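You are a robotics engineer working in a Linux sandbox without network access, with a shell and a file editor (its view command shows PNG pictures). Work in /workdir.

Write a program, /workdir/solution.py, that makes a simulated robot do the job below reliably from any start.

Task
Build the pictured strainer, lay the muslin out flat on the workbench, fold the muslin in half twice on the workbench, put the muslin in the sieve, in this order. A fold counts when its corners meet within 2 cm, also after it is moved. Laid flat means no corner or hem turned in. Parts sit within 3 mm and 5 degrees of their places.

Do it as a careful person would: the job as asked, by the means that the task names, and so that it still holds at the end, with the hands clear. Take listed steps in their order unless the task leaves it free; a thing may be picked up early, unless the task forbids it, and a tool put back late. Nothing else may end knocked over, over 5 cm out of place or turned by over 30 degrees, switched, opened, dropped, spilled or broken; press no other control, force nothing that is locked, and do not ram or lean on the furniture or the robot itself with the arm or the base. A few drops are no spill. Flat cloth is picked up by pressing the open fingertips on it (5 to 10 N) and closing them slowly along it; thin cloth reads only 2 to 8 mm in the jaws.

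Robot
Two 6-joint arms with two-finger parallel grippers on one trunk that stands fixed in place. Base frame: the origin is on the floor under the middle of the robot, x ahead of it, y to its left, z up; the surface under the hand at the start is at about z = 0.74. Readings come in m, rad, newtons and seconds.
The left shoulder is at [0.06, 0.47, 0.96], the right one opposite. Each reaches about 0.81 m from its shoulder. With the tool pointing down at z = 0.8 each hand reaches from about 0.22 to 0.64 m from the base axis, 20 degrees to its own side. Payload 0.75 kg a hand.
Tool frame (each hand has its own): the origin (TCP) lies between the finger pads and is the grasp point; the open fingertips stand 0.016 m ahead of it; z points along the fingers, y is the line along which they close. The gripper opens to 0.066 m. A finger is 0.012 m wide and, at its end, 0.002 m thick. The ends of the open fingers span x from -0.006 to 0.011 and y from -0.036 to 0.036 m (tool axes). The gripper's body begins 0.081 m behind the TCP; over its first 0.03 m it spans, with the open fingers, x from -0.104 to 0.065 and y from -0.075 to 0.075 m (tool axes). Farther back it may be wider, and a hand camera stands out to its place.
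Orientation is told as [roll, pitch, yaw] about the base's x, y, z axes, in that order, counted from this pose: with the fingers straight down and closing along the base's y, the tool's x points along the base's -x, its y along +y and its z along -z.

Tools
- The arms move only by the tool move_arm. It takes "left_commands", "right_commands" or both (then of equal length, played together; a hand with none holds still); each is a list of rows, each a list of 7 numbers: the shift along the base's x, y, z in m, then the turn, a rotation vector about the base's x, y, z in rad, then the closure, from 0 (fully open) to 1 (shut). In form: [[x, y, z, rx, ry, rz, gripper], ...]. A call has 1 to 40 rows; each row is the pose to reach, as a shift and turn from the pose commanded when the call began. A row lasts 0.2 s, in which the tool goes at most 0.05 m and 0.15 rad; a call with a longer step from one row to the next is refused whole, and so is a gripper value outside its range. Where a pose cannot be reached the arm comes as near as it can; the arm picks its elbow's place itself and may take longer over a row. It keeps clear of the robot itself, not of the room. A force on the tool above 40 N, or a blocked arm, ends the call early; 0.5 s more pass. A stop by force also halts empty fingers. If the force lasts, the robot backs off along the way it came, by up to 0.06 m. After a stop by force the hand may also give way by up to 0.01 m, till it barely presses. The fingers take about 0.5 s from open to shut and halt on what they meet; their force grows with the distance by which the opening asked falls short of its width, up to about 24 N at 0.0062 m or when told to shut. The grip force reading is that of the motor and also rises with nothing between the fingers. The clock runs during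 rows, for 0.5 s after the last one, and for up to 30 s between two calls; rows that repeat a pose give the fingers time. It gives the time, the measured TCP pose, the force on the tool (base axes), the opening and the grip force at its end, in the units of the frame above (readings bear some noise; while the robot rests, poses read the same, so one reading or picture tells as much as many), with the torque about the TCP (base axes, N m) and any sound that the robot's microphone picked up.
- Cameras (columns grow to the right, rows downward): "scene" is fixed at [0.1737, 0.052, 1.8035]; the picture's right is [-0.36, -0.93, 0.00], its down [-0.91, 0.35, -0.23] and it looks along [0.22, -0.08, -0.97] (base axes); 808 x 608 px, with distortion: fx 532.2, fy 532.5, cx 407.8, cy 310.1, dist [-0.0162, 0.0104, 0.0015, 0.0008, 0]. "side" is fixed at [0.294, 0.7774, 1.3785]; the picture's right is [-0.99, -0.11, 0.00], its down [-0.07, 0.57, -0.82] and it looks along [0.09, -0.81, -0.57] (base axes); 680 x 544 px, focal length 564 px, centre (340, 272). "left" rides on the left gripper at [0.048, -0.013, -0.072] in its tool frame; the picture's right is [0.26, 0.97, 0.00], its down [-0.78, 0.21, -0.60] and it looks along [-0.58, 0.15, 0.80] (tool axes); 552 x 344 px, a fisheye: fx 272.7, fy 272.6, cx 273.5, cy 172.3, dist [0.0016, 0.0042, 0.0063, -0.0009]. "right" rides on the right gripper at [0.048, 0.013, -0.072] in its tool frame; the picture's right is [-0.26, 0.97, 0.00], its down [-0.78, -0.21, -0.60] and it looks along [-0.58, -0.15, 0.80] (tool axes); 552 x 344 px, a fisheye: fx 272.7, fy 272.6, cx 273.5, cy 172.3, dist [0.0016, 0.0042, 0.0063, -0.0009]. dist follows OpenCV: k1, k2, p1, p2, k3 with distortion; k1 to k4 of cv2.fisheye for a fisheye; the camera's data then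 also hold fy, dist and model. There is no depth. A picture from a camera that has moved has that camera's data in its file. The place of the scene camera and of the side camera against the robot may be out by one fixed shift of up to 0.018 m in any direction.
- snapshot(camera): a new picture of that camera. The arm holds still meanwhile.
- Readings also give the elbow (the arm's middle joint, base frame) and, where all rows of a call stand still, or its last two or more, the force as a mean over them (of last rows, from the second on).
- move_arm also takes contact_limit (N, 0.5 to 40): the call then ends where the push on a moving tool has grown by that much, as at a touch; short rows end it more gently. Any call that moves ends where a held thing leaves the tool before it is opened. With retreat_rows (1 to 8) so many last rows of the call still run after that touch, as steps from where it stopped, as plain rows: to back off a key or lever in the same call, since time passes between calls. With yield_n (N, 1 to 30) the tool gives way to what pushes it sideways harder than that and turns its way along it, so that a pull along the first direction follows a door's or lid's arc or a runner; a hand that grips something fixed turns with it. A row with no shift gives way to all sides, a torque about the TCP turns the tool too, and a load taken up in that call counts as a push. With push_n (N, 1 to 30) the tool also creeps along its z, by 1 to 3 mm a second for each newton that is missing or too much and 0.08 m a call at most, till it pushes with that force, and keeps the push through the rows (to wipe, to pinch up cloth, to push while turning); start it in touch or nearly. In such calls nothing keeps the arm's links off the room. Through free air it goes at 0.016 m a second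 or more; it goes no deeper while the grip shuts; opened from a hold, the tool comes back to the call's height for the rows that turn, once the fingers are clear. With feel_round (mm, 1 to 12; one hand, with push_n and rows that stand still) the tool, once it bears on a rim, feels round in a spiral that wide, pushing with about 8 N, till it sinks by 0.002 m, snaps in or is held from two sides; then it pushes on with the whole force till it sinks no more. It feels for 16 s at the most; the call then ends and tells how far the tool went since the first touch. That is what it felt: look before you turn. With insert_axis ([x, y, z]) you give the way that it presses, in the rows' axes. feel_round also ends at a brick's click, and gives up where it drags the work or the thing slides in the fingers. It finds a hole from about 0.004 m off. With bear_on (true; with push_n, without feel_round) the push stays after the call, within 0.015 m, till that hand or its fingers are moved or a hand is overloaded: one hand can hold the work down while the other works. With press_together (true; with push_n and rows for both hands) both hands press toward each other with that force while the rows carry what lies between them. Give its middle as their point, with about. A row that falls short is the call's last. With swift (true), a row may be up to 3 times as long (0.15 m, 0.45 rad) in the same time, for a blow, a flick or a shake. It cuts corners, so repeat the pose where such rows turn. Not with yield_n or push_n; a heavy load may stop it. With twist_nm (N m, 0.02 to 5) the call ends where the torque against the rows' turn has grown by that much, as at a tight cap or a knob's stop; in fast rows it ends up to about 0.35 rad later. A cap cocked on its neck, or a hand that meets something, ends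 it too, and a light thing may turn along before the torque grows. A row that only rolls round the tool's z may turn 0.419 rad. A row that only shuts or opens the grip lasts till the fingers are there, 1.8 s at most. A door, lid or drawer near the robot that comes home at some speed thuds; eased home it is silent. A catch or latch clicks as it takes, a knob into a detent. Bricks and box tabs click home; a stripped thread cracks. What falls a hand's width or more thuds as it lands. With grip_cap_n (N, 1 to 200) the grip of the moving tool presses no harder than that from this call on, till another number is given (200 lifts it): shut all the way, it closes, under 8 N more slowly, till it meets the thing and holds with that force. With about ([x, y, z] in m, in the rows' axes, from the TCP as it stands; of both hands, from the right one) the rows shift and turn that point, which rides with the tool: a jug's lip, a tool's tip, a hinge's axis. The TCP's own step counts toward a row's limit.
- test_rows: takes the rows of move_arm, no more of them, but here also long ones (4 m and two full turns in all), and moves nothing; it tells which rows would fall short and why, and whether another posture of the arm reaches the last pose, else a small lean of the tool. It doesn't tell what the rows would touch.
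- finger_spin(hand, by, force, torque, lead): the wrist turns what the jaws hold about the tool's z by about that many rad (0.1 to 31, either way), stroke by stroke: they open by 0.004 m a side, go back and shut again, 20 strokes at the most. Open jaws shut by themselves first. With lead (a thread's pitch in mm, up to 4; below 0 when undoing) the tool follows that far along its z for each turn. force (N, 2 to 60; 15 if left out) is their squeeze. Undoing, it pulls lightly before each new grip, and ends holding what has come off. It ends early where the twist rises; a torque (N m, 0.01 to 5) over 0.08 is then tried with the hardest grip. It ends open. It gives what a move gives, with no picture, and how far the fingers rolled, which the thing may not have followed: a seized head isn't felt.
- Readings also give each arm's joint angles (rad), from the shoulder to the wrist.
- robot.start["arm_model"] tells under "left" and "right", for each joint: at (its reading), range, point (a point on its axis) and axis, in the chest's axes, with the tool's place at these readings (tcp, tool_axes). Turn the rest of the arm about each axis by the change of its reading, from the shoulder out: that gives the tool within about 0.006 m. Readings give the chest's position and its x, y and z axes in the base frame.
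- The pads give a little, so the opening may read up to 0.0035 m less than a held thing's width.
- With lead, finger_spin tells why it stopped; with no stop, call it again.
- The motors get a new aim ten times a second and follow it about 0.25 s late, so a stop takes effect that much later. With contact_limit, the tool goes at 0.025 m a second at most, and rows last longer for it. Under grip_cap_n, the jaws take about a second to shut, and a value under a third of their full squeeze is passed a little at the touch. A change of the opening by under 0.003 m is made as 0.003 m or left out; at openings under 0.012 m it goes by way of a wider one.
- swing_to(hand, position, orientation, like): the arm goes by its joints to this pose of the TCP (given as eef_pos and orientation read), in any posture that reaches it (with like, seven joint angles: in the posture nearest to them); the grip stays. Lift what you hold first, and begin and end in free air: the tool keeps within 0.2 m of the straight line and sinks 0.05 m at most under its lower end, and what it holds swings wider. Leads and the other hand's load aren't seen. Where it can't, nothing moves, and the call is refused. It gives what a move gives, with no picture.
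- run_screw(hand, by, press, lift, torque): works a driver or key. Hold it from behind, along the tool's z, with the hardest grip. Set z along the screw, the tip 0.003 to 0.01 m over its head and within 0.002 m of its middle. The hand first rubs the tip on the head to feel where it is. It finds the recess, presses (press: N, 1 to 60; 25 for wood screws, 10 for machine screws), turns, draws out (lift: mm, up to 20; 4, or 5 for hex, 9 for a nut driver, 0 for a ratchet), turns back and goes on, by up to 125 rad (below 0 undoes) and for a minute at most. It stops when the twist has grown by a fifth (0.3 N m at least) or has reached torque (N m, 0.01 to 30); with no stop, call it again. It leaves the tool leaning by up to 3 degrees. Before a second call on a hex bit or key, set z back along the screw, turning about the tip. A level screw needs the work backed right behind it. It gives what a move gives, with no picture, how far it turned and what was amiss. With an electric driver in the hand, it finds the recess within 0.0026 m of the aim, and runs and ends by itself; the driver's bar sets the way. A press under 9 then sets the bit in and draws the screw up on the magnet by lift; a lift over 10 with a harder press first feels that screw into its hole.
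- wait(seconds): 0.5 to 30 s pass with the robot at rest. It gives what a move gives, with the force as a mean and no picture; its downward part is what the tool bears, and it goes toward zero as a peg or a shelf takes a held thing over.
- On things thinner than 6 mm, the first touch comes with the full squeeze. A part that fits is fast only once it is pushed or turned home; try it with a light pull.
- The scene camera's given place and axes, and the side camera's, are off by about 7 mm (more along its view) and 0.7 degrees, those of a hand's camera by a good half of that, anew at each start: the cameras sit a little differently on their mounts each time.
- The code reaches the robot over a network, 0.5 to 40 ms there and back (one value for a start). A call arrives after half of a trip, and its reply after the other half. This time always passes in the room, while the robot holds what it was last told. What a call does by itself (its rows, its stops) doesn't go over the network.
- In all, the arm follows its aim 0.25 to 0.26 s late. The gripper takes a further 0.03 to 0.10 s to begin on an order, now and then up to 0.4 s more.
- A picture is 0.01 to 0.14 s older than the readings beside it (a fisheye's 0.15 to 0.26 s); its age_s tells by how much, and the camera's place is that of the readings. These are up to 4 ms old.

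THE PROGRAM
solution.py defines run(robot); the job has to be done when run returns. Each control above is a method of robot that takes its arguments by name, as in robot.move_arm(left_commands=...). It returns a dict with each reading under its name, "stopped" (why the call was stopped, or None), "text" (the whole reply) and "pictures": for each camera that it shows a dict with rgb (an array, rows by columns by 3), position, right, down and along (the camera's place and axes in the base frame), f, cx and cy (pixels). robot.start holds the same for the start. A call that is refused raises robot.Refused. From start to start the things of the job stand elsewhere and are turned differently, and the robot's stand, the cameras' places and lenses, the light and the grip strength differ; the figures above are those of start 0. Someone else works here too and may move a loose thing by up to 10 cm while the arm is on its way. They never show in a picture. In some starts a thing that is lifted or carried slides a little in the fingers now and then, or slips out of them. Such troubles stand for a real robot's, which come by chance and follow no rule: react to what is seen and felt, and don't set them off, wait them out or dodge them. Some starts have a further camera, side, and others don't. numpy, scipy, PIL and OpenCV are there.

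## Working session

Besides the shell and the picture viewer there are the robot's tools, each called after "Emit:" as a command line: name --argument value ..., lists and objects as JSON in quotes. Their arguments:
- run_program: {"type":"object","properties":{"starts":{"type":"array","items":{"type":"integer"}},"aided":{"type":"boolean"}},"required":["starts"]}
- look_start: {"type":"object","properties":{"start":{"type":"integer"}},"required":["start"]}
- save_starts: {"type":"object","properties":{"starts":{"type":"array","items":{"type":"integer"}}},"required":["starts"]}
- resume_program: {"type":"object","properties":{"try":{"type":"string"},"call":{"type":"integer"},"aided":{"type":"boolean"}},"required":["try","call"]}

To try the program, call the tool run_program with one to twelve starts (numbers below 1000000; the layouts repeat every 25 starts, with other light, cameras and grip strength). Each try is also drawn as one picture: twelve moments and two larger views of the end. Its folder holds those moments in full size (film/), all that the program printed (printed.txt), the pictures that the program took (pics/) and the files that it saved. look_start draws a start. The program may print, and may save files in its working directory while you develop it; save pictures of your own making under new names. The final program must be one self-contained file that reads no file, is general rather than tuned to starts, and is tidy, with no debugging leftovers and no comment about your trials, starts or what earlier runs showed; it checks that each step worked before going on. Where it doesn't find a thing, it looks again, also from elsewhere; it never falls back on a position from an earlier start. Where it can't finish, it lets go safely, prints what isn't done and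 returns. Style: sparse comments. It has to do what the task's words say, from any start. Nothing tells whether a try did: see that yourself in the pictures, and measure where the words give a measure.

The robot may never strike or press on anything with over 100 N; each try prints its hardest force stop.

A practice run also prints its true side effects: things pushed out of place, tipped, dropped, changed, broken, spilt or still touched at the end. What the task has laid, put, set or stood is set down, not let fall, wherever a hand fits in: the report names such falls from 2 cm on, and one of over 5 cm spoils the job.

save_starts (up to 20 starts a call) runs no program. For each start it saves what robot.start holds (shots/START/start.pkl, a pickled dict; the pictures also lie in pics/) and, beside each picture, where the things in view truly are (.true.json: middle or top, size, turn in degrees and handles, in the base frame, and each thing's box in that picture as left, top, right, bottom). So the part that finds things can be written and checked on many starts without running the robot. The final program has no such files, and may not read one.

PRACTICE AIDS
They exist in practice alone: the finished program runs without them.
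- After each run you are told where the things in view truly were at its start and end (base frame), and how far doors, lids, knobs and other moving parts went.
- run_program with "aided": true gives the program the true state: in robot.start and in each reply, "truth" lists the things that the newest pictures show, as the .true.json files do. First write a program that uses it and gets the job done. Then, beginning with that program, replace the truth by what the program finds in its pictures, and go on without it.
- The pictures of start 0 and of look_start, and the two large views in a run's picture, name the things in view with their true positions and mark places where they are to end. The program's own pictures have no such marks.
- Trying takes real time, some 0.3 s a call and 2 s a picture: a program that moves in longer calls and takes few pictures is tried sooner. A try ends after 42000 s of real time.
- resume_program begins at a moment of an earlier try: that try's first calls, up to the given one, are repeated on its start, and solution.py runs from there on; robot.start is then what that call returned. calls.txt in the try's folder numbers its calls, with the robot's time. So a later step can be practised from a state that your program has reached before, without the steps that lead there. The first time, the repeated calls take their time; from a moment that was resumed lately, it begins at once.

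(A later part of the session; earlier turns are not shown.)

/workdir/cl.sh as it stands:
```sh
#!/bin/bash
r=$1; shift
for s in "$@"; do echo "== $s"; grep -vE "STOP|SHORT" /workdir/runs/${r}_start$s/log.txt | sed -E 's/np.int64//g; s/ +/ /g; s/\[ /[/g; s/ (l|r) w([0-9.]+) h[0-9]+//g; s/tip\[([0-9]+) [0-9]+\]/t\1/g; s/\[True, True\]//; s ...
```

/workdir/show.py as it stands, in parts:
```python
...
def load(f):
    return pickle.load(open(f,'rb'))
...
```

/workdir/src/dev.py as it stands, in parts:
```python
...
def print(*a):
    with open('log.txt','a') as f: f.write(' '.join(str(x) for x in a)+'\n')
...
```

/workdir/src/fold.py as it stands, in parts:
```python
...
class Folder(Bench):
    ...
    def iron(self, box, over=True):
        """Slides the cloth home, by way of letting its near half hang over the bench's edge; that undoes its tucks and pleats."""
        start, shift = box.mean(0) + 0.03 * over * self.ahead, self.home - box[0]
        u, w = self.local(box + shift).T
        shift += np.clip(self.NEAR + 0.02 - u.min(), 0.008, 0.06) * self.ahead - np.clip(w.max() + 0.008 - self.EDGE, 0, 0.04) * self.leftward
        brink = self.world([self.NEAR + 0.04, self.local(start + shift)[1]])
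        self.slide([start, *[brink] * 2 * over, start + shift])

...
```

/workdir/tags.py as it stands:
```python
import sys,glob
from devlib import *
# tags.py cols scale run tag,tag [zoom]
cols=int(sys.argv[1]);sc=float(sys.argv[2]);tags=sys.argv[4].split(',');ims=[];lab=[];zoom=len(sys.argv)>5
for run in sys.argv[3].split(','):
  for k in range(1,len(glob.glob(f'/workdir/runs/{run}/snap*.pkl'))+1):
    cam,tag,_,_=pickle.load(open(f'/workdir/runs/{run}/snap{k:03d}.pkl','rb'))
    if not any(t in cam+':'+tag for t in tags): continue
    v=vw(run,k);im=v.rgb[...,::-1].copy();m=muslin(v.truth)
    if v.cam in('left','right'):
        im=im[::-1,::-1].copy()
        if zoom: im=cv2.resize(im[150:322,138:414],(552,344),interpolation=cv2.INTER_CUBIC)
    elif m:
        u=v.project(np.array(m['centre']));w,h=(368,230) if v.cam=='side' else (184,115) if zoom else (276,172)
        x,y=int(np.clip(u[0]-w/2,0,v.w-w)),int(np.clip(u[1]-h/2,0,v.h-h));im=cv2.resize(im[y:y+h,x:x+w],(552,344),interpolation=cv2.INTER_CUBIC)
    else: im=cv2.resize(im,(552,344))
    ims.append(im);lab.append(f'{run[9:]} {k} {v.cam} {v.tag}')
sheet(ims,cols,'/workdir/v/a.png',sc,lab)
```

Emit:
run_program --starts '[25,26,27,31,34,37,40,41,42,43,45,47]' --aided true

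```text
start 25: the program ran to its end; ended at 289 s after 211 calls; force stops 0; side effects: none; picture: runs/057_start25/film.png
truly, at the start (base frame, m): bamboo leg middle [0.314, 0.178, 0.81], turned 91.0 degrees; bamboo leg middle [0.315, 0.118, 0.81], turned 91.0 degrees; bamboo leg middle [0.317, 0.058, 0.81], turned 91.0 degrees; bamboo leg middle [0.318, -0.002, 0.81], turned 91.0 degrees; sieve middle [0.529, 0.282, 0.772], turned -100.0 degrees; muslin middle [0.435, -0.242, 0.758], its own corners [[0.53, -0.269, 0.742], [0.497, -0.192, 0.741], [0.368, -0.155, 0.742], [0.414, -0.341, 0.741]], 26% lying open; workbench top [0.593, -0.23, 0.74], turned 91.0 degrees; sieve top [0.529, 0.282, 0.772], turned 80.0 degrees; parts board middle [0.44, 0.151, 0.75], turned -89.0 degrees; drip stand middle [0.478, 0.032, 0.771], turned -89.0 degrees; basket middle [0.384, -0.605, 0.765], turned -89.0 degrees
truly, at the end (base frame, m): bamboo leg middle [0.61, 0.171, 0.816], turned 104.0 degrees; bamboo leg middle [0.434, 0.167, 0.816], turned 98.0 degrees; bamboo leg middle [0.438, -0.009, 0.816], turned 78.0 degrees; bamboo leg middle [0.614, -0.005, 0.816], turned 69.0 degrees; sieve middle [0.525, 0.081, 0.883], turned -88.0 degrees; muslin middle [0.389, -0.296, 0.743], its own corners [[0.475, -0.465, 0.741], [0.53, -0.213, 0.758], [0.289, -0.131, 0.747], [0.285, -0.398, 0.757]], 86% lying open; workbench top [0.593, -0.23, 0.74], turned 91.0 degrees; sieve top [0.525, 0.081, 0.883], turned 92.0 degrees; basket middle [0.384, -0.605, 0.765], turned -89.0 degrees; parts board middle [0.439, 0.151, 0.75], turned -88.0 degrees; steel platter middle [0.559, -0.601, 0.752], turned -89.0 degrees; small balance middle [0.501, -0.817, 0.772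], turned -89.0 degrees; drip stand middle [0.524, 0.081, 0.771], turned -89.0 degrees; yellow key middle [0.425, -0.869, 0.773], slid to -0.0 (shut 0.0, open 0.002)
truly, parts that move: yellow key slides from 0 (shut) to 2 (open) mm: -0 at the start, -0 to -0 on the way, -0 at the end

start 26: the program ran to its end; ended at 319 s after 245 calls; force stops 0; side effects: none; picture: runs/057_start26/film.png
truly, at the start (base frame, m): bamboo leg middle [0.395, 0.148, 0.81], turned 85.0 degrees; bamboo leg middle [0.391, 0.088, 0.81], turned 85.0 degrees; bamboo leg middle [0.386, 0.028, 0.81], turned 85.0 degrees; bamboo leg middle [0.381, -0.032, 0.81], turned 85.0 degrees; sieve middle [0.58, 0.251, 0.772], turned -92.0 degrees; muslin middle [0.426, -0.311, 0.761], its own corners [[0.517, -0.313, 0.748], [0.454, -0.26, 0.741], [0.347, -0.268, 0.742], [0.426, -0.421, 0.747]], 22% lying open; workbench top [0.63, -0.288, 0.74], turned 85.0 degrees; sieve top [0.58, 0.251, 0.772], turned 88.0 degrees; drip stand middle [0.543, -0.015, 0.771], turned -95.0 degrees; parts board middle [0.518, 0.108, 0.75], turned -95.0 degrees; basket middle [0.382, -0.639, 0.765], turned -95.0 degrees; steel platter middle [0.556, -0.653, 0.752], turned -95.0 degrees
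truly, at the end (base frame, m): bamboo leg middle [0.689, 0.13, 0.816], turned 139.0 degrees; bamboo leg middle [0.513, 0.138, 0.816], turned 89.0 degrees; bamboo leg middle [0.505, -0.037, 0.816], turned 73.0 degrees; sieve middle [0.598, 0.046, 0.883], turned -93.0 degrees; muslin middle [0.4, -0.302, 0.743], its own corners [[0.493, -0.466, 0.741], [0.55, -0.208, 0.749], [0.301, -0.14, 0.742], [0.324, -0.396, 0.768]], 81% lying open; workbench top [0.63, -0.288, 0.74], turned 85.0 degrees; sieve top [0.598, 0.046, 0.883], turned 87.0 degrees; basket middle [0.382, -0.639, 0.765], turned -95.0 degrees; parts board middle [0.518, 0.107, 0.75], turned -95.0 degrees; steel platter middle [0.556, -0.653, 0.752], turned -95.0 degrees; drip stand middle [0.597, 0.046, 0.771], turned -93.0 degrees; small balance middle [0.476, -0.862, 0.772], turned -95.0 degrees; yellow key middle [0.395, -0.906, 0.773], slid to -0.0 (shut 0.0, open 0.002)
truly, parts that move: yellow key slides from 0 (shut) to 2 (open) mm: -0 at the start, -0 to -0 on the way, -0 at the end

start 27: the program ran to its end; ended at 263 s after 209 calls; force stops 1, the hardest at 46 N; side effects: none; picture: runs/057_start27/film.png
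truly, at the start (base frame, m): bamboo leg middle [0.392, 0.387, 0.81], turned 87.0 degrees; bamboo leg middle [0.389, 0.327, 0.81], turned 87.0 degrees; bamboo leg middle [0.385, 0.267, 0.81], turned 87.0 degrees; bamboo leg middle [0.382, 0.207, 0.81], turned 87.0 degrees; sieve middle [0.557, 0.467, 0.772], turned -93.0 degrees; muslin middle [0.46, -0.065, 0.761], its own corners [[0.55, -0.058, 0.748], [0.495, -0.015, 0.741], [0.384, -0.01, 0.741], [0.458, -0.168, 0.741]], 22% lying open; workbench top [0.637, -0.043, 0.74], turned 87.0 degrees; sieve top [0.557, 0.467, 0.772], turned 87.0 degrees; drip stand middle [0.543, 0.228, 0.771], turned -93.0 degrees; parts board middle [0.515, 0.35, 0.75], turned -93.0 degrees; basket middle [0.397, -0.4, 0.765], turned -93.0 degrees
truly, at the end (base frame, m): bamboo leg middle [0.629, 0.132, 0.816], turned 124.0 degrees; bamboo leg middle [0.64, 0.308, 0.816], turned 117.0 degrees; bamboo leg middle [0.453, 0.144, 0.816], turned 95.0 degrees; bamboo leg middle [0.465, 0.319, 0.816], turned 106.0 degrees; sieve middle [0.548, 0.226, 0.883], turned -94.0 degrees; muslin middle [0.43, -0.151, 0.744], its own corners [[0.507, -0.316, 0.741], [0.585, -0.057, 0.749], [0.326, -0.011, 0.749], [0.323, -0.249, 0.742]], 82% lying open; workbench top [0.637, -0.043, 0.74], turned 87.0 degrees; sieve top [0.548, 0.226, 0.883], turned 86.0 degrees; basket middle [0.397, -0.4, 0.765], turned -93.0 degrees; parts board middle [0.516, 0.35, 0.75], turned -93.0 degrees; steel platter middle [0.572, -0.41, 0.752], turned -93.0 degrees; drip stand middle [0.547, 0.226, 0.771], turned -94.0 degrees; small balance middle [0.496, -0.621, 0.772], turned -93.0 degrees; yellow key middle [0.416, -0.666, 0.773], slid to -0.0 (shut 0.0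, open 0.002)
truly, parts that move: yellow key slides from 0 (shut) to 2 (open) mm: -0 at the start, -0 to -0 on the way, -0 at the end

start 31: the program ran to its end; ended at 422 s after 297 calls; force stops 0; side effects: none; picture: runs/057_start31/film.png
truly, at the start (base frame, m): bamboo leg middle [0.317, 0.139, 0.81], turned 94.0 degrees; bamboo leg middle [0.321, 0.079, 0.81], turned 94.0 degrees; bamboo leg middle [0.325, 0.02, 0.81], turned 94.0 degrees; bamboo leg middle [0.328, -0.04, 0.81], turned 94.0 degrees; sieve middle [0.471, 0.239, 0.772], turned -86.0 degrees; muslin middle [0.464, -0.278, 0.761], its own corners [[0.551, -0.231, 0.747], [0.47, -0.208, 0.741], [0.379, -0.236, 0.746], [0.506, -0.35, 0.741]], 20% lying open; workbench top [0.612, -0.258, 0.74], turned 94.0 degrees; sieve top [0.471, 0.239, 0.772], turned 94.0 degrees; parts board middle [0.444, 0.117, 0.75], turned -86.0 degrees; drip stand middle [0.486, 0.0, 0.771], turned -86.0 degrees
truly, at the end (base frame, m): bamboo leg middle [0.621, 0.143, 0.816], turned 155.0 degrees; bamboo leg middle [0.445, 0.138, 0.816], turned 99.0 degrees; bamboo leg middle [0.451, -0.038, 0.816], turned 92.0 degrees; sieve middle [0.537, 0.053, 0.883], turned -88.0 degrees; muslin middle [0.414, -0.248, 0.745], its own corners [[0.533, -0.4, 0.751], [0.302, -0.317, 0.76], [0.32, -0.115, 0.75], [0.535, -0.132, 0.741]], 80% lying open; workbench top [0.612, -0.258, 0.74], turned 94.0 degrees; sieve top [0.537, 0.053, 0.883], turned 92.0 degrees; basket middle [0.417, -0.641, 0.765], turned -86.0 degrees; parts board middle [0.444, 0.118, 0.75], turned -86.0 degrees; steel platter middle [0.591, -0.63, 0.752], turned -86.0 degrees; drip stand middle [0.536, 0.052, 0.771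], turned -88.0 degrees; small balance middle [0.542, -0.848, 0.772], turned -86.0 degrees; yellow key middle [0.467, -0.903, 0.773], slid to -0.0 (shut 0.0, open 0.002)
truly, parts that move: yellow key slides from 0 (shut) to 2 (open) mm: -0 at the start, -0 to -0 on the way, -0 at the end

start 34: the program ran to its end; ended at 593 s after 486 calls; force stops 0; side effects: none; picture: runs/057_start34/film.png
truly, at the start (base frame, m): bamboo leg middle [0.329, 0.134, 0.81], turned 85.0 degrees; bamboo leg middle [0.324, 0.074, 0.81], turned 85.0 degrees; bamboo leg middle [0.318, 0.014, 0.81], turned 85.0 degrees; bamboo leg middle [0.313, -0.046, 0.81], turned 85.0 degrees; sieve middle [0.579, 0.204, 0.772], turned -97.0 degrees; muslin middle [0.324, -0.352, 0.758], its own corners [[0.412, -0.332, 0.745], [0.351, -0.282, 0.741], [0.24, -0.344, 0.743], [0.33, -0.441, 0.74]], 21% lying open; workbench top [0.559, -0.304, 0.74], turned 85.0 degrees; sieve top [0.579, 0.204, 0.772], turned 83.0 degrees; drip stand middle [0.475, -0.031, 0.771], turned -95.0 degrees; parts board middle [0.451, 0.092, 0.75], turned -95.0 degrees; basket middle [0.306, -0.653, 0.765], turned -95.0 degrees; steel platter middle [0.481, -0.669, 0.752], turned -95.0 degrees
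truly, at the end (base frame, m): bamboo leg middle [0.454, 0.12, 0.816], turned 90.0 degrees; bamboo leg middle [0.429, -0.054, 0.816], turned 59.0 degrees; bamboo leg middle [0.604, -0.079, 0.816], turned 59.0 degrees; sieve middle [0.529, 0.021, 0.883], turned -98.0 degrees; muslin middle [0.355, -0.289, 0.743], its own corners [[0.26, -0.123, 0.756], [0.483, -0.218, 0.741], [0.445, -0.46, 0.742], [0.288, -0.364, 0.741]], 85% lying open; workbench top [0.559, -0.304, 0.74], turned 85.0 degrees; sieve top [0.529, 0.021, 0.883], turned 82.0 degrees; basket middle [0.306, -0.653, 0.765], turned -95.0 degrees; parts board middle [0.451, 0.092, 0.75], turned -95.0 degrees; steel platter middle [0.481, -0.669, 0.752], turned -95.0 degrees; drip stand middle [0.529, 0.02, 0.771], turned -98.0 degrees; small balance middle [0.398, -0.877, 0.772], turned -95.0 degrees

start 37: the program ran to its end; ended at 311 s after 224 calls; force stops 0; side effects: none; picture: runs/057_start37/film.png
truly, at the start (base frame, m): bamboo leg middle [0.353, 0.161, 0.81], turned 86.0 degrees; bamboo leg middle [0.348, 0.101, 0.81], turned 86.0 degrees; bamboo leg middle [0.344, 0.041, 0.81], turned 86.0 degrees; bamboo leg middle [0.339, -0.019, 0.81], turned 86.0 degrees; sieve middle [0.515, 0.276, 0.772], turned -7.0 degrees; muslin middle [0.388, -0.272, 0.76], its own corners [[0.469, -0.305, 0.743], [0.452, -0.231, 0.741], [0.343, -0.184, 0.741], [0.37, -0.362, 0.741]], 23% lying open; workbench top [0.589, -0.273, 0.74], turned 86.0 degrees; sieve top [0.515, 0.276, 0.772], turned 173.0 degrees; parts board middle [0.475, 0.121, 0.75], turned -94.0 degrees; drip stand middle [0.501, -0.001, 0.771], turned -94.0 degrees; steel platter middle [0.517, -0.639, 0.752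], turned -94.0 degrees; basket middle [0.342, -0.626, 0.765], turned -94.0 degrees; leaflet middle [0.751, -0.092, 0.873], turned -93.0 degrees
truly, at the end (base frame, m): bamboo leg middle [0.651, 0.129, 0.816], turned 138.0 degrees; bamboo leg middle [0.476, 0.147, 0.816], turned 85.0 degrees; bamboo leg middle [0.458, -0.028, 0.816], turned 71.0 degrees; bamboo leg middle [0.634, -0.046, 0.816], turned 62.0 degrees; sieve middle [0.556, 0.051, 0.883], turned -6.0 degrees; muslin middle [0.395, -0.27, 0.742], its own corners [[0.518, -0.419, 0.741], [0.532, -0.152, 0.75], [0.282, -0.124, 0.743], [0.26, -0.39, 0.741]], 92% lying open; workbench top [0.589, -0.273, 0.74], turned 86.0 degrees; sieve top [0.556, 0.051, 0.883], turned 84.0 degrees; basket middle [0.342, -0.626, 0.765], turned -94.0 degrees; parts board middle [0.475, 0.122, 0.75], turned -94.0 degrees; steel platter middle [0.517, -0.639, 0.752], turned -94.0 degrees; drip stand middle [0.555, 0.051, 0.771], turned -96.0 degrees; small balance middle [0.437, -0.849, 0.772], turned -94.0 degrees; yellow key middle [0.356, -0.892, 0.773], slid to -0.0 (shut 0.0, open 0.002)
truly, parts that move: yellow key slides from 0 (shut) to 2 (open) mm: -0 at the start, -0 to -0 on the way, -0 at the end

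start 40: the program ran to its end; ended at 333 s after 323 calls; force stops 0; side effects: strain sieve is still touched; picture: runs/057_start40/film.png
truly, at the start (base frame, m): bamboo leg middle [0.337, 0.137, 0.81], turned 93.0 degrees; bamboo leg middle [0.34, 0.077, 0.81], turned 93.0 degrees; bamboo leg middle [0.343, 0.018, 0.81], turned 93.0 degrees; bamboo leg middle [0.345, -0.042, 0.81], turned 93.0 degrees; sieve middle [0.522, 0.253, 0.772], turned 98.0 degrees; muslin middle [0.522, -0.311, 0.764], its own corners [[0.613, -0.333, 0.741], [0.562, -0.274, 0.741], [0.469, -0.23, 0.785], [0.526, -0.384, 0.741]], 23% lying open; workbench top [0.624, -0.265, 0.74], turned 93.0 degrees; sieve top [0.522, 0.253, 0.772], turned -82.0 degrees; parts board middle [0.463, 0.113, 0.75], turned -87.0 degrees; drip stand middle [0.504, -0.005, 0.771], turned -87.0 degrees
truly, at the end (base frame, m): bamboo leg middle [0.581, 0.085, 0.816], turned 145.0 degrees; bamboo leg middle [0.405, 0.076, 0.816], turned 100.0 degrees; bamboo leg middle [0.414, -0.1, 0.816], turned 85.0 degrees; bamboo leg middle [0.589, -0.091, 0.816], turned 70.0 degrees; sieve middle [0.499, 0.004, 0.914], turned 93.0 degrees; muslin middle [0.522, -0.311, 0.764], its own corners [[0.613, -0.333, 0.741], [0.562, -0.274, 0.741], [0.469, -0.23, 0.785], [0.526, -0.384, 0.741]], 23% lying open; workbench top [0.624, -0.265, 0.74], turned 93.0 degrees; sieve top [0.499, 0.004, 0.914], turned 93.0 degrees; parts board middle [0.464, 0.113, 0.75], turned -87.0 degrees; drip stand middle [0.497, -0.007, 0.771], turned -87.0 degrees; leaflet middle [0.766, 0.065, 0.873], turned -88.0 degrees

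start 41: the program ran to its end; ended at 310 s after 235 calls; force stops 0; side effects: none; picture: runs/057_start41/film.png
truly, at the start (base frame, m): bamboo leg middle [0.328, 0.351, 0.81], turned 93.0 degrees; bamboo leg middle [0.33, 0.291, 0.81], turned 93.0 degrees; bamboo leg middle [0.333, 0.231, 0.81], turned 93.0 degrees; bamboo leg middle [0.336, 0.171, 0.81], turned 93.0 degrees; sieve middle [0.512, 0.465, 0.772], turned -10.0 degrees; muslin middle [0.499, -0.123, 0.759], its own corners [[0.584, -0.092, 0.748], [0.516, -0.046, 0.741], [0.424, -0.097, 0.773], [0.525, -0.211, 0.74]], 21% lying open; workbench top [0.615, -0.052, 0.74], turned 93.0 degrees; sieve top [0.512, 0.465, 0.772], turned 170.0 degrees; drip stand middle [0.494, 0.208, 0.771], turned -87.0 degrees; parts board middle [0.454, 0.326, 0.75], turned -87.0 degrees; leaflet middle [0.778, 0.183, 0.873], turned -90.0 degrees; basket middle [0.412, -0.431, 0.765], turned -87.0 degrees
truly, at the end (base frame, m): bamboo leg middle [0.583, 0.126, 0.816], turned 140.0 degrees; bamboo leg middle [0.576, 0.302, 0.816], turned 118.0 degrees; bamboo leg middle [0.407, 0.118, 0.816], turned 64.0 degrees; bamboo leg middle [0.399, 0.294, 0.816], turned 134.0 degrees; sieve middle [0.492, 0.211, 0.883], turned 3.0 degrees; muslin middle [0.414, -0.168, 0.742], its own corners [[0.524, -0.321, 0.741], [0.348, -0.285, 0.745], [0.315, -0.017, 0.743], [0.542, -0.063, 0.741]], 85% lying open; workbench top [0.615, -0.052, 0.74], turned 93.0 degrees; sieve top [0.492, 0.211, 0.883], turned 93.0 degrees; basket middle [0.412, -0.431, 0.765], turned -87.0 degrees; parts board middle [0.454, 0.326, 0.75], turned -88.0 degrees; steel platter middle [0.587, -0.424, 0.752], turned -87.0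 degrees; drip stand middle [0.491, 0.21, 0.771], turned -87.0 degrees; small balance middle [0.533, -0.641, 0.772], turned -87.0 degrees; yellow key middle [0.458, -0.695, 0.773], slid to -0.0 (shut 0.0, open 0.002)
truly, parts that move: yellow key slides from 0 (shut) to 2 (open) mm: -0 at the start, -0 to -0 on the way, -0 at the end

start 42: the program ran to its end; ended at 274 s after 219 calls; force stops 0; side effects: none; picture: runs/057_start42/film.png
truly, at the start (base frame, m): bamboo leg middle [0.315, 0.262, 0.81], turned 96.0 degrees; bamboo leg middle [0.322, 0.202, 0.81], turned 96.0 degrees; bamboo leg middle [0.328, 0.142, 0.81], turned 96.0 degrees; bamboo leg middle [0.335, 0.083, 0.81], turned 96.0 degrees; sieve middle [0.464, 0.369, 0.772], turned -84.0 degrees; muslin middle [0.534, -0.186, 0.759], its own corners [[0.625, -0.159, 0.745], [0.562, -0.109, 0.741], [0.444, -0.139, 0.742], [0.547, -0.252, 0.741]], 24% lying open; workbench top [0.629, -0.121, 0.74], turned 96.0 degrees; sieve top [0.464, 0.369, 0.772], turned 96.0 degrees; drip stand middle [0.491, 0.13, 0.771], turned -84.0 degrees; parts board middle [0.443, 0.246, 0.75], turned -84.0 degrees
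truly, at the end (base frame, m): bamboo leg middle [0.58, 0.06, 0.816], turned 154.0 degrees; bamboo leg middle [0.559, 0.234, 0.816], turned 106.0 degrees; bamboo leg middle [0.405, 0.039, 0.816], turned 61.0 degrees; bamboo leg middle [0.385, 0.214, 0.816], turned 124.0 degrees; sieve middle [0.483, 0.137, 0.883], turned -83.0 degrees; muslin middle [0.474, -0.18, 0.741], its own corners [[0.633, -0.292, 0.741], [0.574, -0.037, 0.748], [0.322, -0.072, 0.753], [0.362, -0.336, 0.745]], 97% lying open; workbench top [0.629, -0.121, 0.74], turned 96.0 degrees; sieve top [0.483, 0.137, 0.883], turned 97.0 degrees; basket middle [0.453, -0.513, 0.765], turned -84.0 degrees; parts board middle [0.442, 0.247, 0.75], turned -84.0 degrees; steel platter middle [0.627, -0.493, 0.752], turned -84.0 degrees; drip stand middle [0.482, 0.137, 0.771], turned -83.0 degrees; small balance middle [0.588, -0.714, 0.772], turned -84.0 degrees; yellow key middle [0.516, -0.772, 0.773], slid to -0.0 (shut 0.0, open 0.002)
truly, parts that move: yellow key slides from 0 (shut) to 2 (open) mm: -0 at the start, -0 to -0 on the way, -0 at the end

start 43: the program ran to its end; ended at 182 s after 137 calls; force stops 0; side effects: none; picture: runs/057_start43/film.png
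truly, at the start (base frame, m): bamboo leg middle [0.305, 0.212, 0.81], turned 92.0 degrees; bamboo leg middle [0.308, 0.152, 0.81], turned 92.0 degrees; bamboo leg middle [0.311, 0.092, 0.81], turned 92.0 degrees; bamboo leg middle [0.313, 0.032, 0.81], turned 92.0 degrees; sieve middle [0.461, 0.309, 0.772], turned -88.0 degrees; muslin middle [0.503, -0.208, 0.759], its own corners [[0.592, -0.267, 0.741], [0.567, -0.175, 0.741], [0.454, -0.118, 0.742], [0.482, -0.303, 0.741]], 27% lying open; workbench top [0.592, -0.191, 0.74], turned 92.0 degrees; sieve top [0.461, 0.309, 0.772], turned 92.0 degrees; parts board middle [0.432, 0.188, 0.75], turned -88.0 degrees; drip stand middle [0.472, 0.069, 0.771], turned -88.0 degrees; basket middle [0.389, -0.57, 0.765], turned -88.0 degrees
truly, at the end (base frame, m): bamboo leg middle [0.554, 0.16, 0.816], turned 107.0 degrees; bamboo leg middle [0.384, -0.021, 0.817], turned 84.0 degrees; bamboo leg middle [0.305, 0.082, 0.811], turned 93.0 degrees; bamboo leg middle [0.56, -0.016, 0.816], turned 71.0 degrees; sieve middle [0.462, 0.309, 0.772], turned -88.0 degrees; muslin middle [0.503, -0.208, 0.759], its own corners [[0.592, -0.267, 0.741], [0.567, -0.175, 0.741], [0.454, -0.118, 0.742], [0.482, -0.303, 0.741]], 27% lying open; workbench top [0.592, -0.191, 0.74], turned 92.0 degrees; sieve top [0.462, 0.309, 0.772], turned 92.0 degrees; basket middle [0.389, -0.57, 0.765], turned -88.0 degrees; folded yellow t-shirt middle [0.421, 0.639, 0.769], turned -86.0 degrees; folded yellow t-shirt middle [0.438, 0.644, 0.749], turned -89.0 degrees

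start 45: the program ran to its end; ended at 288 s after 222 calls; force stops 0; side effects: none; picture: runs/057_start45/film.png
truly, at the start (base frame, m): bamboo leg middle [0.342, 0.341, 0.81], turned 88.0 degrees; bamboo leg middle [0.34, 0.281, 0.81], turned 88.0 degrees; bamboo leg middle [0.337, 0.221, 0.81], turned 88.0 degrees; bamboo leg middle [0.335, 0.161, 0.81], turned 88.0 degrees; sieve middle [0.52, 0.44, 0.772], turned -18.0 degrees; muslin middle [0.433, -0.11, 0.761], its own corners [[0.531, -0.111, 0.741], [0.467, -0.068, 0.741], [0.349, -0.044, 0.741], [0.49, -0.167, 0.743]], 24% lying open; workbench top [0.594, -0.085, 0.74], turned 88.0 degrees; sieve top [0.52, 0.44, 0.772], turned 162.0 degrees; parts board middle [0.466, 0.306, 0.75], turned -92.0 degrees; drip stand middle [0.496, 0.185, 0.771], turned -92.0 degrees; basket middle [0.36, -0.445, 0.765], turned -92.0 degrees
truly, at the end (base frame, m): bamboo leg middle [0.586, 0.272, 0.816], turned 111.0 degrees; bamboo leg middle [0.404, 0.102, 0.816], turned 82.0 degrees; bamboo leg middle [0.41, 0.278, 0.816], turned 107.0 degrees; sieve middle [0.495, 0.186, 0.883], turned -2.0 degrees; muslin middle [0.381, -0.12, 0.745], its own corners [[0.529, -0.223, 0.743], [0.331, -0.249, 0.745], [0.315, -0.012, 0.764], [0.445, -0.111, 0.741]], 61% lying open; workbench top [0.594, -0.085, 0.74], turned 88.0 degrees; sieve top [0.495, 0.186, 0.883], turned 88.0 degrees; basket middle [0.36, -0.445, 0.765], turned -92.0 degrees; parts board middle [0.466, 0.306, 0.75], turned -92.0 degrees; steel platter middle [0.535, -0.452, 0.752], turned -92.0 degrees; drip stand middle [0.495, 0.187, 0.771], turned -92.0 degrees; small balance middle [0.463, -0.665, 0.772], turned -92.0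 degrees; yellow key middle [0.383, -0.711, 0.773], slid to -0.0 (shut 0.0, open 0.002)
truly, parts that move: yellow key slides from 0 (shut) to 2 (open) mm: -0 at the start, -0 to -0 on the way, -0 at the end

start 47: the program ran to its end; ended at 304 s after 217 calls; force stops 0; side effects: none; picture: runs/057_start47/film.png
truly, at the start (base frame, m): bamboo leg middle [0.358, 0.191, 0.81], turned 84.0 degrees; bamboo leg middle [0.352, 0.132, 0.81], turned 84.0 degrees; bamboo leg middle [0.346, 0.072, 0.81], turned 84.0 degrees; bamboo leg middle [0.341, 0.012, 0.81], turned 84.0 degrees; sieve middle [0.584, 0.283, 0.772], turned 8.0 degrees; muslin middle [0.471, -0.278, 0.754], its own corners [[0.581, -0.273, 0.742], [0.529, -0.184, 0.741], [0.399, -0.197, 0.742], [0.409, -0.406, 0.741]], 36% lying open; workbench top [0.585, -0.248, 0.74], turned 84.0 degrees; sieve top [0.584, 0.283, 0.772], turned -172.0 degrees; drip stand middle [0.503, 0.027, 0.771], turned -96.0 degrees; parts board middle [0.48, 0.149, 0.75], turned -96.0 degrees; basket middle [0.331, -0.595, 0.765], turned -96.0 degrees
truly, at the end (base frame, m): bamboo leg middle [0.661, 0.149, 0.816], turned 134.0 degrees; bamboo leg middle [0.488, 0.175, 0.816], turned 83.0 degrees; bamboo leg middle [0.461, 0.001, 0.816], turned 71.0 degrees; bamboo leg middle [0.635, -0.025, 0.816], turned 58.0 degrees; sieve middle [0.561, 0.074, 0.883], turned -9.0 degrees; muslin middle [0.394, -0.247, 0.742], its own corners [[0.519, -0.396, 0.741], [0.529, -0.146, 0.743], [0.281, -0.101, 0.745], [0.256, -0.357, 0.741]], 93% lying open; workbench top [0.585, -0.248, 0.74], turned 84.0 degrees; sieve top [0.561, 0.074, 0.883], turned 81.0 degrees; basket middle [0.331, -0.595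, 0.765], turned -96.0 degrees; parts board middle [0.48, 0.15, 0.75], turned -96.0 degrees; steel platter middle [0.505, -0.612, 0.752], turned -96.0 degrees; drip stand middle [0.561, 0.075, 0.771], turned -99.0 degrees; small balance middle [0.422, -0.82, 0.772], turned -96.0 degrees; yellow key middle [0.339, -0.862, 0.773], slid to -0.0 (shut 0.0, open 0.002)
truly, parts that move: yellow key slides from 0 (shut) to 2 (open) mm: -0 at the start, -0 to -0 on the way, -0 at the end
```

```bash
cd /workdir; ./cl.sh 057 25 26 27 31 34 37 41 42 45 47 | sed 's/FAIL Type.*//; s/built.*//; s/slide 2 //g; s/ at \[[^]]*\]//; s/;hang \[[^;]*//; s/stretch/st/; s/spread/sp/' | grep -v '^$' | cut -c1-170; grep FAIL runs/057_start{25,40,43}/log.txt | cut -c1-200
```

```text
== 25
S 248 0.26#82;sp 1;[-75 34] 0 miss [1 3];pinch H0 l1.8 t17 s12 r1.8 t20 s5#88;st [0, 1, 0, 8] 260
S 289 0.86 18/2z7 64/73z17 3/9z1 18/15z18#91;
== 26
S 278 0.22#102;sp 1;[-52 121] 0 miss [-1 3];pinch H0 l2.2 t17 s-5 r1.7 t47 s5#108;st [-1, 3, 9] 259
S 320 0.81 48/10z2 78/103z28 6/15z1 9/2z9#111;
== 27
S 231 0.22#85;sp 1;pinch H0 l1.5 t11 s-5 r1.9 t12 s5#90;st [-1, 5, 12] 233
S 263 0.82 47/42z9 67/76z2 4/6z1 10/10z9#93;
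== 31
S 300 0.2#101;sp 1;[-109 85] 0 miss [3 0];pinch H0 l2.1 t14 s-5 r1.7 t47 s5#107;st [0, 0, 2, 6, 14] 273
S 341 0.72 75/59z6 84/133z1 4/4z1 31/58z1#110;sp -1;pinch T0 l2.1 t28 s82 r1.5 t16 s-5#115;st [1, -1, 0, -1, 0, 2, 6] 345
S 382 0.37#118;sp -1;pinch T0 l1.9 t50 s108 r1.7 t20 s-5#123;st [11] 182
S 422 0.8 52/50z10 75/88z20 23/10z11 2/6z1#126;
== 34
S 380 0.21#190;sp 1;[-12 173] 0 miss [0 4];pinch H0 l1.7 t10 s-39 r0.0 t27 s5#196;pinch H1 r1.6 t16 s5#198;st [1, 1, 1, 0, 1, 1, 1] 349
S 459 0.27#201;sp -1;[-5 5] 0 miss [2 2];pinch T0 l2.0 t21 s108 r2.6 t40 s-5#207;st [0, 0, -1, 1, 4, 5, 10] 333
S 526 0.53 124/244z1 91/104z11 4/8z10 66/24z3#210;sp -1;[3 42] 0 miss [3 2];pinch T0 l1.7 t23 s108 r0.8 t41 s-5#216;pinch T1 r1.2 t48 s-5#218;st [1, 5, 11] 259
S 593 0.85 24/7z16 66/109z1 -1/11z2 20/30z1#221;
== 37
S 269 0.23#86;sp 1;[-70 63] 0 miss [2 5];pinch H0 l1.9 t19 s7 r1.5 t3 s5#92;st [0, 1, 10] 256
S 312 0.92 27/12z3 24/13z1 5/6z1 7/3z10#95;
== 41
S 216 0.21#81;sp 1;[-143 81] 0 miss [16 -5];pinch H0 l2.3 t4 s-108 r1.8 t15 s5#87;st [1, 3, 10] 236;SLIP
S 262 0.71 24/13z1 78/60z18 79/149z1 5/3z1#90;sp -1;pinch T0 l2.0 t15 s5 r0.0 t33 s12#95;pinch T1 r1.9 t32 s12#97;st [1, 4, 10] 261
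S 310 0.85 46/23z3 67/93z5 4/5z1 7/16z1#100;
== 42
S 226 0.24#83;sp 1;[-114 86] 0 miss [1 4];pinch H0 l0.0 t4 s-5 r1.0 t11 s5#89;pinch H1 l1.6 t18 s-5 r1.6 t11 s5#93;st [0, 1, 11] 260
S 274 0.97 3/1z13 6/3z5 4/5z1 12/13z8#96;
== 45
S 222 0.24#83;sp 1;pinch H0 l2.0 t13 s-5 r2.0 t67 s5#88;st [-1, 0, 1, 1, 3, 8] 298
S 255 0.74 71/38z5 96/182z1 4/4z1 7/1z3#91;sp -1;pinch T0 l1.8 t20 s16 r1.6 t22 s-5#96;st [1, 10] 229
S 288 0.61 97/95z24 70/73z5 4/7z3 89/155z1#99;
== 47
S 262 0.36#84;sp 1;[-125 88] 0 miss [1 2];pinch H0 l1.8 t11 s-5 r2.1 t8 s5#90;st [1, 5, 10] 253
S 304 0.93 5/8z5 10/16z1 7/10z1 19/16z3#93;
runs/057_start25/log.txt:FAIL TypeError("can't multiply sequence by non-int of type 'numpy.bool'") [('run', 2439), ('flatten', 2113), ('iron', 2090)]
runs/057_start40/log.txt:FAIL the sieve does not go on the legs
runs/057_start43/log.txt:FAIL no leg is in reach for one of the sockets
```

```bash
cd /workdir; sed -i 's/\*\[brink\] \* 2 \* over, start + shift\])/*[brink] * (2 if over else 0), start + shift])/' src/fold.py; ./bl.sh 057 | cut -c1-420; grep -B1 -A8 "corner (-1, 1)" runs/057_start43/build.txt | cut -c1-130 | head -24
```

```text
25: |r0.46 hhhP15f1 ok0.9 |l0.28 hhhhP21f9f-2 ok0.9 |r0.16 hhhhhP15f1 ok0.9 |l0.1 hhhhhhP12f-2 ok0.9 R |Ss0.82 s0.51 wwwww
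    end 0. 0. 135. 0 0.0 0.859 0.907 -0. -1. -0.5 0 1. -1. -0.5 0 -1. 0. -0.5 0 0. 1. -0.5 0 
FAIL TypeError("can't multiply sequence by non-int of type 'numpy.bool'") [('run', 2439), ('flatten', 2113), ('iron', 2090)]
26: |r0.46 hhhP17f2 ok0.9 |l0.64 hhhhhhhP17f0 ok0.9 |r0.28 hhhhhhP17f1 ok0.9 |l0.1 hhhhhhhP16f5 ok0.9 R |Ss0.52 s0.47  R |Ss0.99 s0.59 wwwwwwwww
    end 1. -1. 135. 0 0.0 0.859 0.907 0.6 -0.5 -0.5 0 1.5 0.7 -0.5 0 -0.5 0.4 -0.5 0 0.4 0.5 -0.5 0 
FAIL TypeError("can't multiply sequence by non-int of type 'numpy.bool'") [('run', 2439), ('flatten', 2113), ('iron', 2090)]
27: |l0.46 hhhhhhhP20f7f1 ok0.8 |l0.22 hhhhhP21f11f6 ok0.9 |l0.1 hhhhhP19f10f9 ok0.9 |l0.16 hhP20f7f1 ok0.8 R |Ss0.81 s0.69 wwwww
    end 1. 0.1 135. 0 0.0 0.859 0.907 0.9 -0.6 -0.5 0 -0.4 0.8 -0.5 0 -0.6 -0.9 -0.5 0 -0.8 -0.4 -0.5 0 
   STOP 239.7 stroke<pinch<take<take_edge< in row 9 (left hand): the force on the tool 
FAIL TypeError("can't multiply sequence by non-int of type 'numpy.bool'") [('run', 2439), ('flatten', 2113), ('iron', 2090)]
31: |r0.46 hhhhhP14f-0 ok0.9 |l0.46  R |l0.46 hhhP22f11f0 ok0.9 |r0.1 hhhP14f3 ok0.9 |l0.1 hhhhhP14f1 ok0.9 R |Ss0.78 s0.54 wwwww
    end 1. -0.1 135. 0 0.0 0.859 0.907 1. -1.3 -0.5 0 1.2 -0. -0.5 0 -0.2 -0. -0.5 0 -0. 0.2 -0.5 0 
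   STOP 351.0 stroke<pinch<take<take_edge< in row 8 (right hand): the held thing left t
   STOP 392.1 stroke<pinch<take<take_edge< in row 7 (right hand): the held thing left t
FAIL TypeError("can't multiply sequence by non-int of type 'numpy.bool'") [('run', 2439), ('flatten', 2113), ('iron', 2090)]
34: |r0.28 hhhP22f19f4 ok0.8 |l0.46 hhhhP15f1 ok0.9 |r0.16 hhP13f1 ok0.9 |l0.1 hhhhhP15f25hhhhP15f2 ok0.9 R |Ss0.89 s0.79 wwwwwwwwwwwwwwwwwwwwwwwwwwwwwwwwwwwwwwww
    end 0. -0. 135. 0 0.0 0.859 0.907 -0.4 -1.2 -0.5 0 1.2 -0.4 -0.5 0 -1.2 0.4 -0.5 0 -0.6 1.2 -0.5 0 
   STOP 402.9 stroke<pinch<take<take_edge< in row 2 (right hand): the held thing left t
FAIL TypeError("can't multiply sequence by non-int of type 'numpy.bool'") [('run', 2439), ('flatten', 2113), ('iron', 2090)]
37: |r0.46 hhhP23f15f2 ok0.9 |l0.46 hhhP16f-1 ok0.9 |r0.16 hhhhP21f14f12f1 ok0.9 |l0.1 hhhhhP15f10f3 ok0.9 R |Ss0.85 s0.57  R |Ss0.85 s0.56 wwwww
    end 1. 0.1 135. 0 0.0 0.859 0.907 0.3 -2. -0.5 0 1.1 -0.7 -0.5 0 -1. -0.3 -0.5 0 0.7 1.1 -0.5 0 
   STOP 212.7 mount_sieve<sieve<_run_code< in row 9 (left hand): the held thing left th
FAIL TypeError("can't multiply sequence by non-int of type 'numpy.bool'") [('run', 2439), ('flatten', 2113), ('iron', 2090)]
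40: |r0.46 hhhP14f0 ok0.9 |l0.46 hhhP16f0 ok0.9 |r0.1 hhhhhP13f2 ok0.9 |l0.1 hhhhhhP13f8f2 ok0.6 R |Ss0.87 s0.69 wwwwwwwwwwwwwwwwwwwwwwwwwwwwwwwwwwwwww
FAIL the sieve does not go on the legs
41: |l0.4 hhhhhhhP19f7f2 ok0.9 |l0.1 hhhP21f13f1 ok0.9 |l0.1 hhhP13f2 ok0.9 |l0.1 hhhhP14f3 ok0.9 R |Ss0.86 s0.53 wwwww
    end 1.1 0.9 135. 0 0.0 0.859 0.907 -0. -1.2 -0.5 0 2.2 -0.1 -0.5 0 -1.2 0. -0.5 0 0. 1.2 -0.5 0 
   STOP 254.3 lead<lay<spread<flatten<_run in row 22 (left hand): the held thing left t
   STOP 271.8 stroke<pinch<take<take_edge< in row 8 (right hand): the held thing left t
FAIL TypeError("can't multiply sequence by non-int of type 'numpy.bool'") [('run', 2439), ('flatten', 2113), ('iron', 2090)]
42: |l0.46 hhhhP15f1 ok0.9 |l0.1 hhhhhP16f5 ok0.9 |l0.1 hhhP15f2 ok0.9 |l0.1 hhhP14f26hhhhhhP14f3 ok0.9 R |Ss0.74 s0.75 wwww
    end 1. -0.1 135. 0 0.0 0.859 0.907 0.4 -0.9 -0.5 0 0.7 -0.6 -0.5 0 -0.9 -0.4 -0.5 0 0.6 0.7 -0.5 0 
FAIL TypeError("can't multiply sequence by non-int of type 'numpy.bool'") [('run', 2439), ('flatten', 2113), ('iron', 2090)]
43: |r0.52 hhhhP22f2 ok0.9 |l0.16 hhhP15f4 ok0.9 |l0.16 hhhhhhhP14f5 ok0.9 |l0.1  R |l0.1  R |l0.1  R
FAIL no leg is in reach for one of the sockets
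45: |l0.46 hhhhhP14f1 ok0.8 |l0.1 hhhP13f1 ok1.0 |l0.1 hhhhhhhP12f2 ok0.8 |l0.16 hhhhhhP15f4 ok0.9 R |Ss0.84 s0.60 wwwww
    end 0. -1. 135. 0 0.0 0.859 0.907 0.6 -0.5 0.5 0 0.5 0.6 -0.5 0 -0.5 -0.6 -0.5 0 -0.6 0.5 -0.5 0 
FAIL TypeError("can't multiply sequence by non-int of type 'numpy.bool'") [('run', 2439), ('flatten', 2113), ('iron', 2090)]
47: |r0.46 hhhhhhhP14f1 ok0.9 |l0.46 hhhhhhhP16f-1 ok0.9 |r0.28 hhP16f6f1 ok0.9 |l0.1 hhhhhhhP15f0 ok0.9 R |Ss0.88 s0.72 wwww
    end 0.1 -1. 135. 0 0.0 0.859 0.907 -0.4 -1.2 -0.5 0 1.2 -0.4 0.5 0 -1.2 -0.6 -0.5 0 -0.5 0.2 0.5 0 
FAIL TypeError("can't multiply sequence by non-int of type 'numpy.bool'") [('run', 2439), ('flatten', 2113), ('iron', 2090)]
  planted 0.9 [-1.9776  1.3852 -0.6489] [ 1.1964 -0.4203] 0.0
corner (-1, 1) left 0.1 151.6 0.050000000000000065
  leg seen 0.4 [ -0.2348 -18.1514  -0.209 ]
relocate 0.796875 0.9545454545454546 [-0.7465 -1.1813] [0.4198 0.2949]
corner (-1, 1) left 0.1 158.8 0.050000000000000065
  leg seen 0.42 [-7.7513 -8.0985 -0.1939]
relocate 0.803125 0.9545454545454546 [-0.7299 -1.1767] [0.4075 0.3162]
corner (-1, 1) left 0.1 169.5 0.050000000000000065
  leg seen 0.52 [-11.9742   8.0322  -0.9039]
  leg seen 0.41 [-12.1798   1.7573   2.2154]
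relocate 0.79375 0.9621212121212122 [-0.7298 -1.1747] [0.4148 0.3054]
```

```bash
cd /workdir; grep "watch" runs/057_start40/build.txt | head -14 | sed -E 's/array//g; s/([0-9]\.[0-9])[0-9]+/\1/g; s/ +/ /g' | cut -c1-150; echo; grep "watch" runs/057_start34/build.txt | awk 'NR%4==0' | sed -E 's/array//g; s/([0-9]\.[0-9])[0-9]+/\1/g; s/ +/ /g' | cut -c1-150; python3 - <<'E'
import pickle,glob,numpy as np
last=None
for n in sorted(glob.glob('/workdir/runs/057_start43/snap*.pkl')):
    cam,tag,p,T=pickle.load(open(n,'rb'))
    L=sorted([tuple(t['centre'][:2])+(t['tilt'],) for t in T if t['name']=='bamboo leg' and abs(t['centre'][1]-.09)<.025 and t['centre'][0]<.33])
    if L and L!=last: print(n[-7:-4],cam,tag,L);last=L
E
python3 tags.py 6 .5 057_start43 take_leg
```

```text
 watch 66 [184, 78, 178, 32, 0, 0, 301, 37] off [ 6.5 -1.1 48.7] [ 1.3 -1.8 0.0] ('TRUE', ([ 7. , -0.4, 181. ]), 1, 0.0, [0.9, 0.9])
 watch 69 [165, 73, 178, 25, 0, 0, 309, 29] off [ 0.3 2.2 34.4] [ 0.2 0.3 -0.1] ('TRUE', ([ 3.3, 4.8, 166. ]), 1, 0.0, [0.8, 0.9])
 watch 72 [171, 73, 166, 44, 0, 0, 308, 27] off [-0.2 1.7 29.7] [0.3 0.1 0.0] ('TRUE', ([ 2.2, 3.9, 161. ]), 1, 0.0, [0.8, 0.9])
 watch 75 [173, 55, 148, 40, 0, 0, 312, 26] off [ 1.7 -3.3 19.1] [-3.3 -0.7 -0.1] ('TRUE', ([ 4. , -0.2, 149. ]), 4, 0.0, [0.8, 0.9])
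 watch 78 [131, 77, 162, 19, 0, 0, 287, 27] off [ 0.9 -7.4 38.6] [ 0.9 -0.2 0.6] ('TRUE', ([ 3.2, 3.8, 164. ]), 2, 1.0, [0.8, 0.9])
 watch 81 [179, 74, 195, 47, 0, 0, 310, 31] off [ 3.1 11.5 24.2] [ 1.0 -1.0 0.3] ('TRUE', ([ 4.7, 12.8, 156. ]), 1, 0.0, [0.8, 0.9])
 watch 84 [157, 73, 155, 34, 0, 0, 312, 29] off [ 0.1 -0.3 31.4] [0.7 0.2 0.1 ] ('TRUE', ([ 3. , 0.8, 162. ]), 1, 0.0, [0.8, 0.9])
 watch 87 [175, 56, 157, 27, 0, 0, 307, 26] off [-1.2 -2.8 14.2] [-2.3 2.4 0.4] ('TRUE', ([ 2. , 0.9, 145. ]), 4, 0.0, [0.8, 0.9])
 watch 90 [149, 57, 174, 34, 0, 0, 261, 32] off [ 0.2 1.4 33.7] [1.4 0.4 0.4] ('TRUE', ([ 2. , 0.9, 167. ]), 2, 0.0, [0.8, 0.9])
 watch 93 [160, 71, 178, 45, 0, 0, 313, 29] off [ 0.1 0.8 33.9] [ 0.4 -0.3 -0.4] ('TRUE', ([ 2.1, 1.9, 165. ]), 1, -1.0, [0.8, 0.9])
 watch 96 [176, 73, 181, 43, 0, 0, 308, 30] off [ 2.2 2.1 33.7] [-0.0 0.0 0.0] ('TRUE', ([ 5.2, 3.7, 165. ]), 1, 0.0, [0.8, 0.9])
 watch 99 [181, 58, 151, 33, 0, 0, 300, 30] off [ 5.5 -2.6 28.3] [-2.0 -0.8 0.1 ] ('TRUE', ([ 8. , 0.6, 159. ]), 3, 0.0, [0.8, 0.9])
 watch 102 [169, 72, 188, 25, 0, 0, 308, 30] off [-0.3 -0.4 40.4 ] [ 0.4 0.1 -0.1] ('TRUE', ([ 2.1, 1.9, 170. ]), 1, 0.0, [0.8, 0.9])
 watch 105 [157, 63, 162, 43, 0, 0, 307, 26] off [-1.9 0.2 32.6] [ 0.6 -0.2 0.1 ] ('TRUE', ([ 0.1, 2. , 163. ]), 1, 0.0, [0.8, 0.9])

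 watch 79 [230, 54, 131, 70, 0, 0, 300, 18] off [-1.0 -0.1 8.6] [-0.0 -0.1 0.0] ('TRUE', ([ 1.8, 2.2, 139. ]), 1, 0.0, [0.8, 0.9])
 watch 91 [181, 61, 155, 46, 0, 0, 297, 26] off [-0.8 0.1 31.5] [0.3 0.0 0.2] ('TRUE', ([ -0.2, 2. , 163. ]), 1, 0.0, [0.8, 0.9])
 watch 103 [184, 67, 178, 63, 0, 0, 300, 25] off [ 2.5 2.7 32.9] [-0.0 0.3 0.1] ('TRUE', ([ 3.6, 4.3, 165. ]), 1, 0.0, [0.8, 0.9])
 watch 115 [226, 62, 174, 35, 0, 0, 244, 19] off [ 0.3 0.9 24.4] [ 0.7 0.0 -0.0] ('TRUE', ([ 1.7, 3.2, 160. ]), 1, 0.0, [0.8, 0.9])
 watch 127 [229, 56, 121, 36, 0, 0, 294, 25] off [-2.3 -1.2 6.8] [ 0.0 -0.0 0.0] ('TRUE', ([ -1.1, 0.9, 138. ]), 1, 0.0, [0.8, 0.9])
 watch 139 [193, 64, 199, 43, 0, 0, 294, 24] off [-1.3 -0.6 32.4] [ 0.2 0.2 -0.1] ('TRUE', ([ -1.1, 0.9, 164. ]), 1, 0.0, [0.8, 0.9])
 watch 151 [188, 78, 211, 55, 0, 0, 296, 28] off [ 5.4 3.2 36.2] [-0.3 -0.0 0.1] ('TRUE', ([ 5.6, 4.5, 169. ]), 1, 0.0, [0.8, 0.9])
 watch 163 [226, 39, 112, 82, 0, 0, 288, 22] off [-0.9 -1.0 4.3] [ 1.0 -0.5 -0.5] ('TRUE', ([ 0., -0., 135.]), 0, 0.0, [0.8, 0.9])
 watch 175 [188, 74, 179, 55, 0, 0, 274, 32] off [ 0.7 1.3 39.0] [-0.3 -2.1 -0.0] ('TRUE', ([ -2.3, 2.8, 172. ]), 1, 0.0, [0.8, 0.9])
 watch 187 [231, 45, 126, 94, 0, 0, 268, 24] off [-0.5 -1.1 2.9] [ 0.6 -0.6 -0.2] ('TRUE', ([ 0., -0., 135.]), 0, 0.0, [0.8, 0.9])
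001 scene calibrate [(0.311, 0.092, 0)]
030 left survey_socket [(0.311, 0.093, 0)]
039 left survey_socket [(0.31, 0.093, 0)]
040 left survey_socket [(0.305, 0.082, 12)]
```

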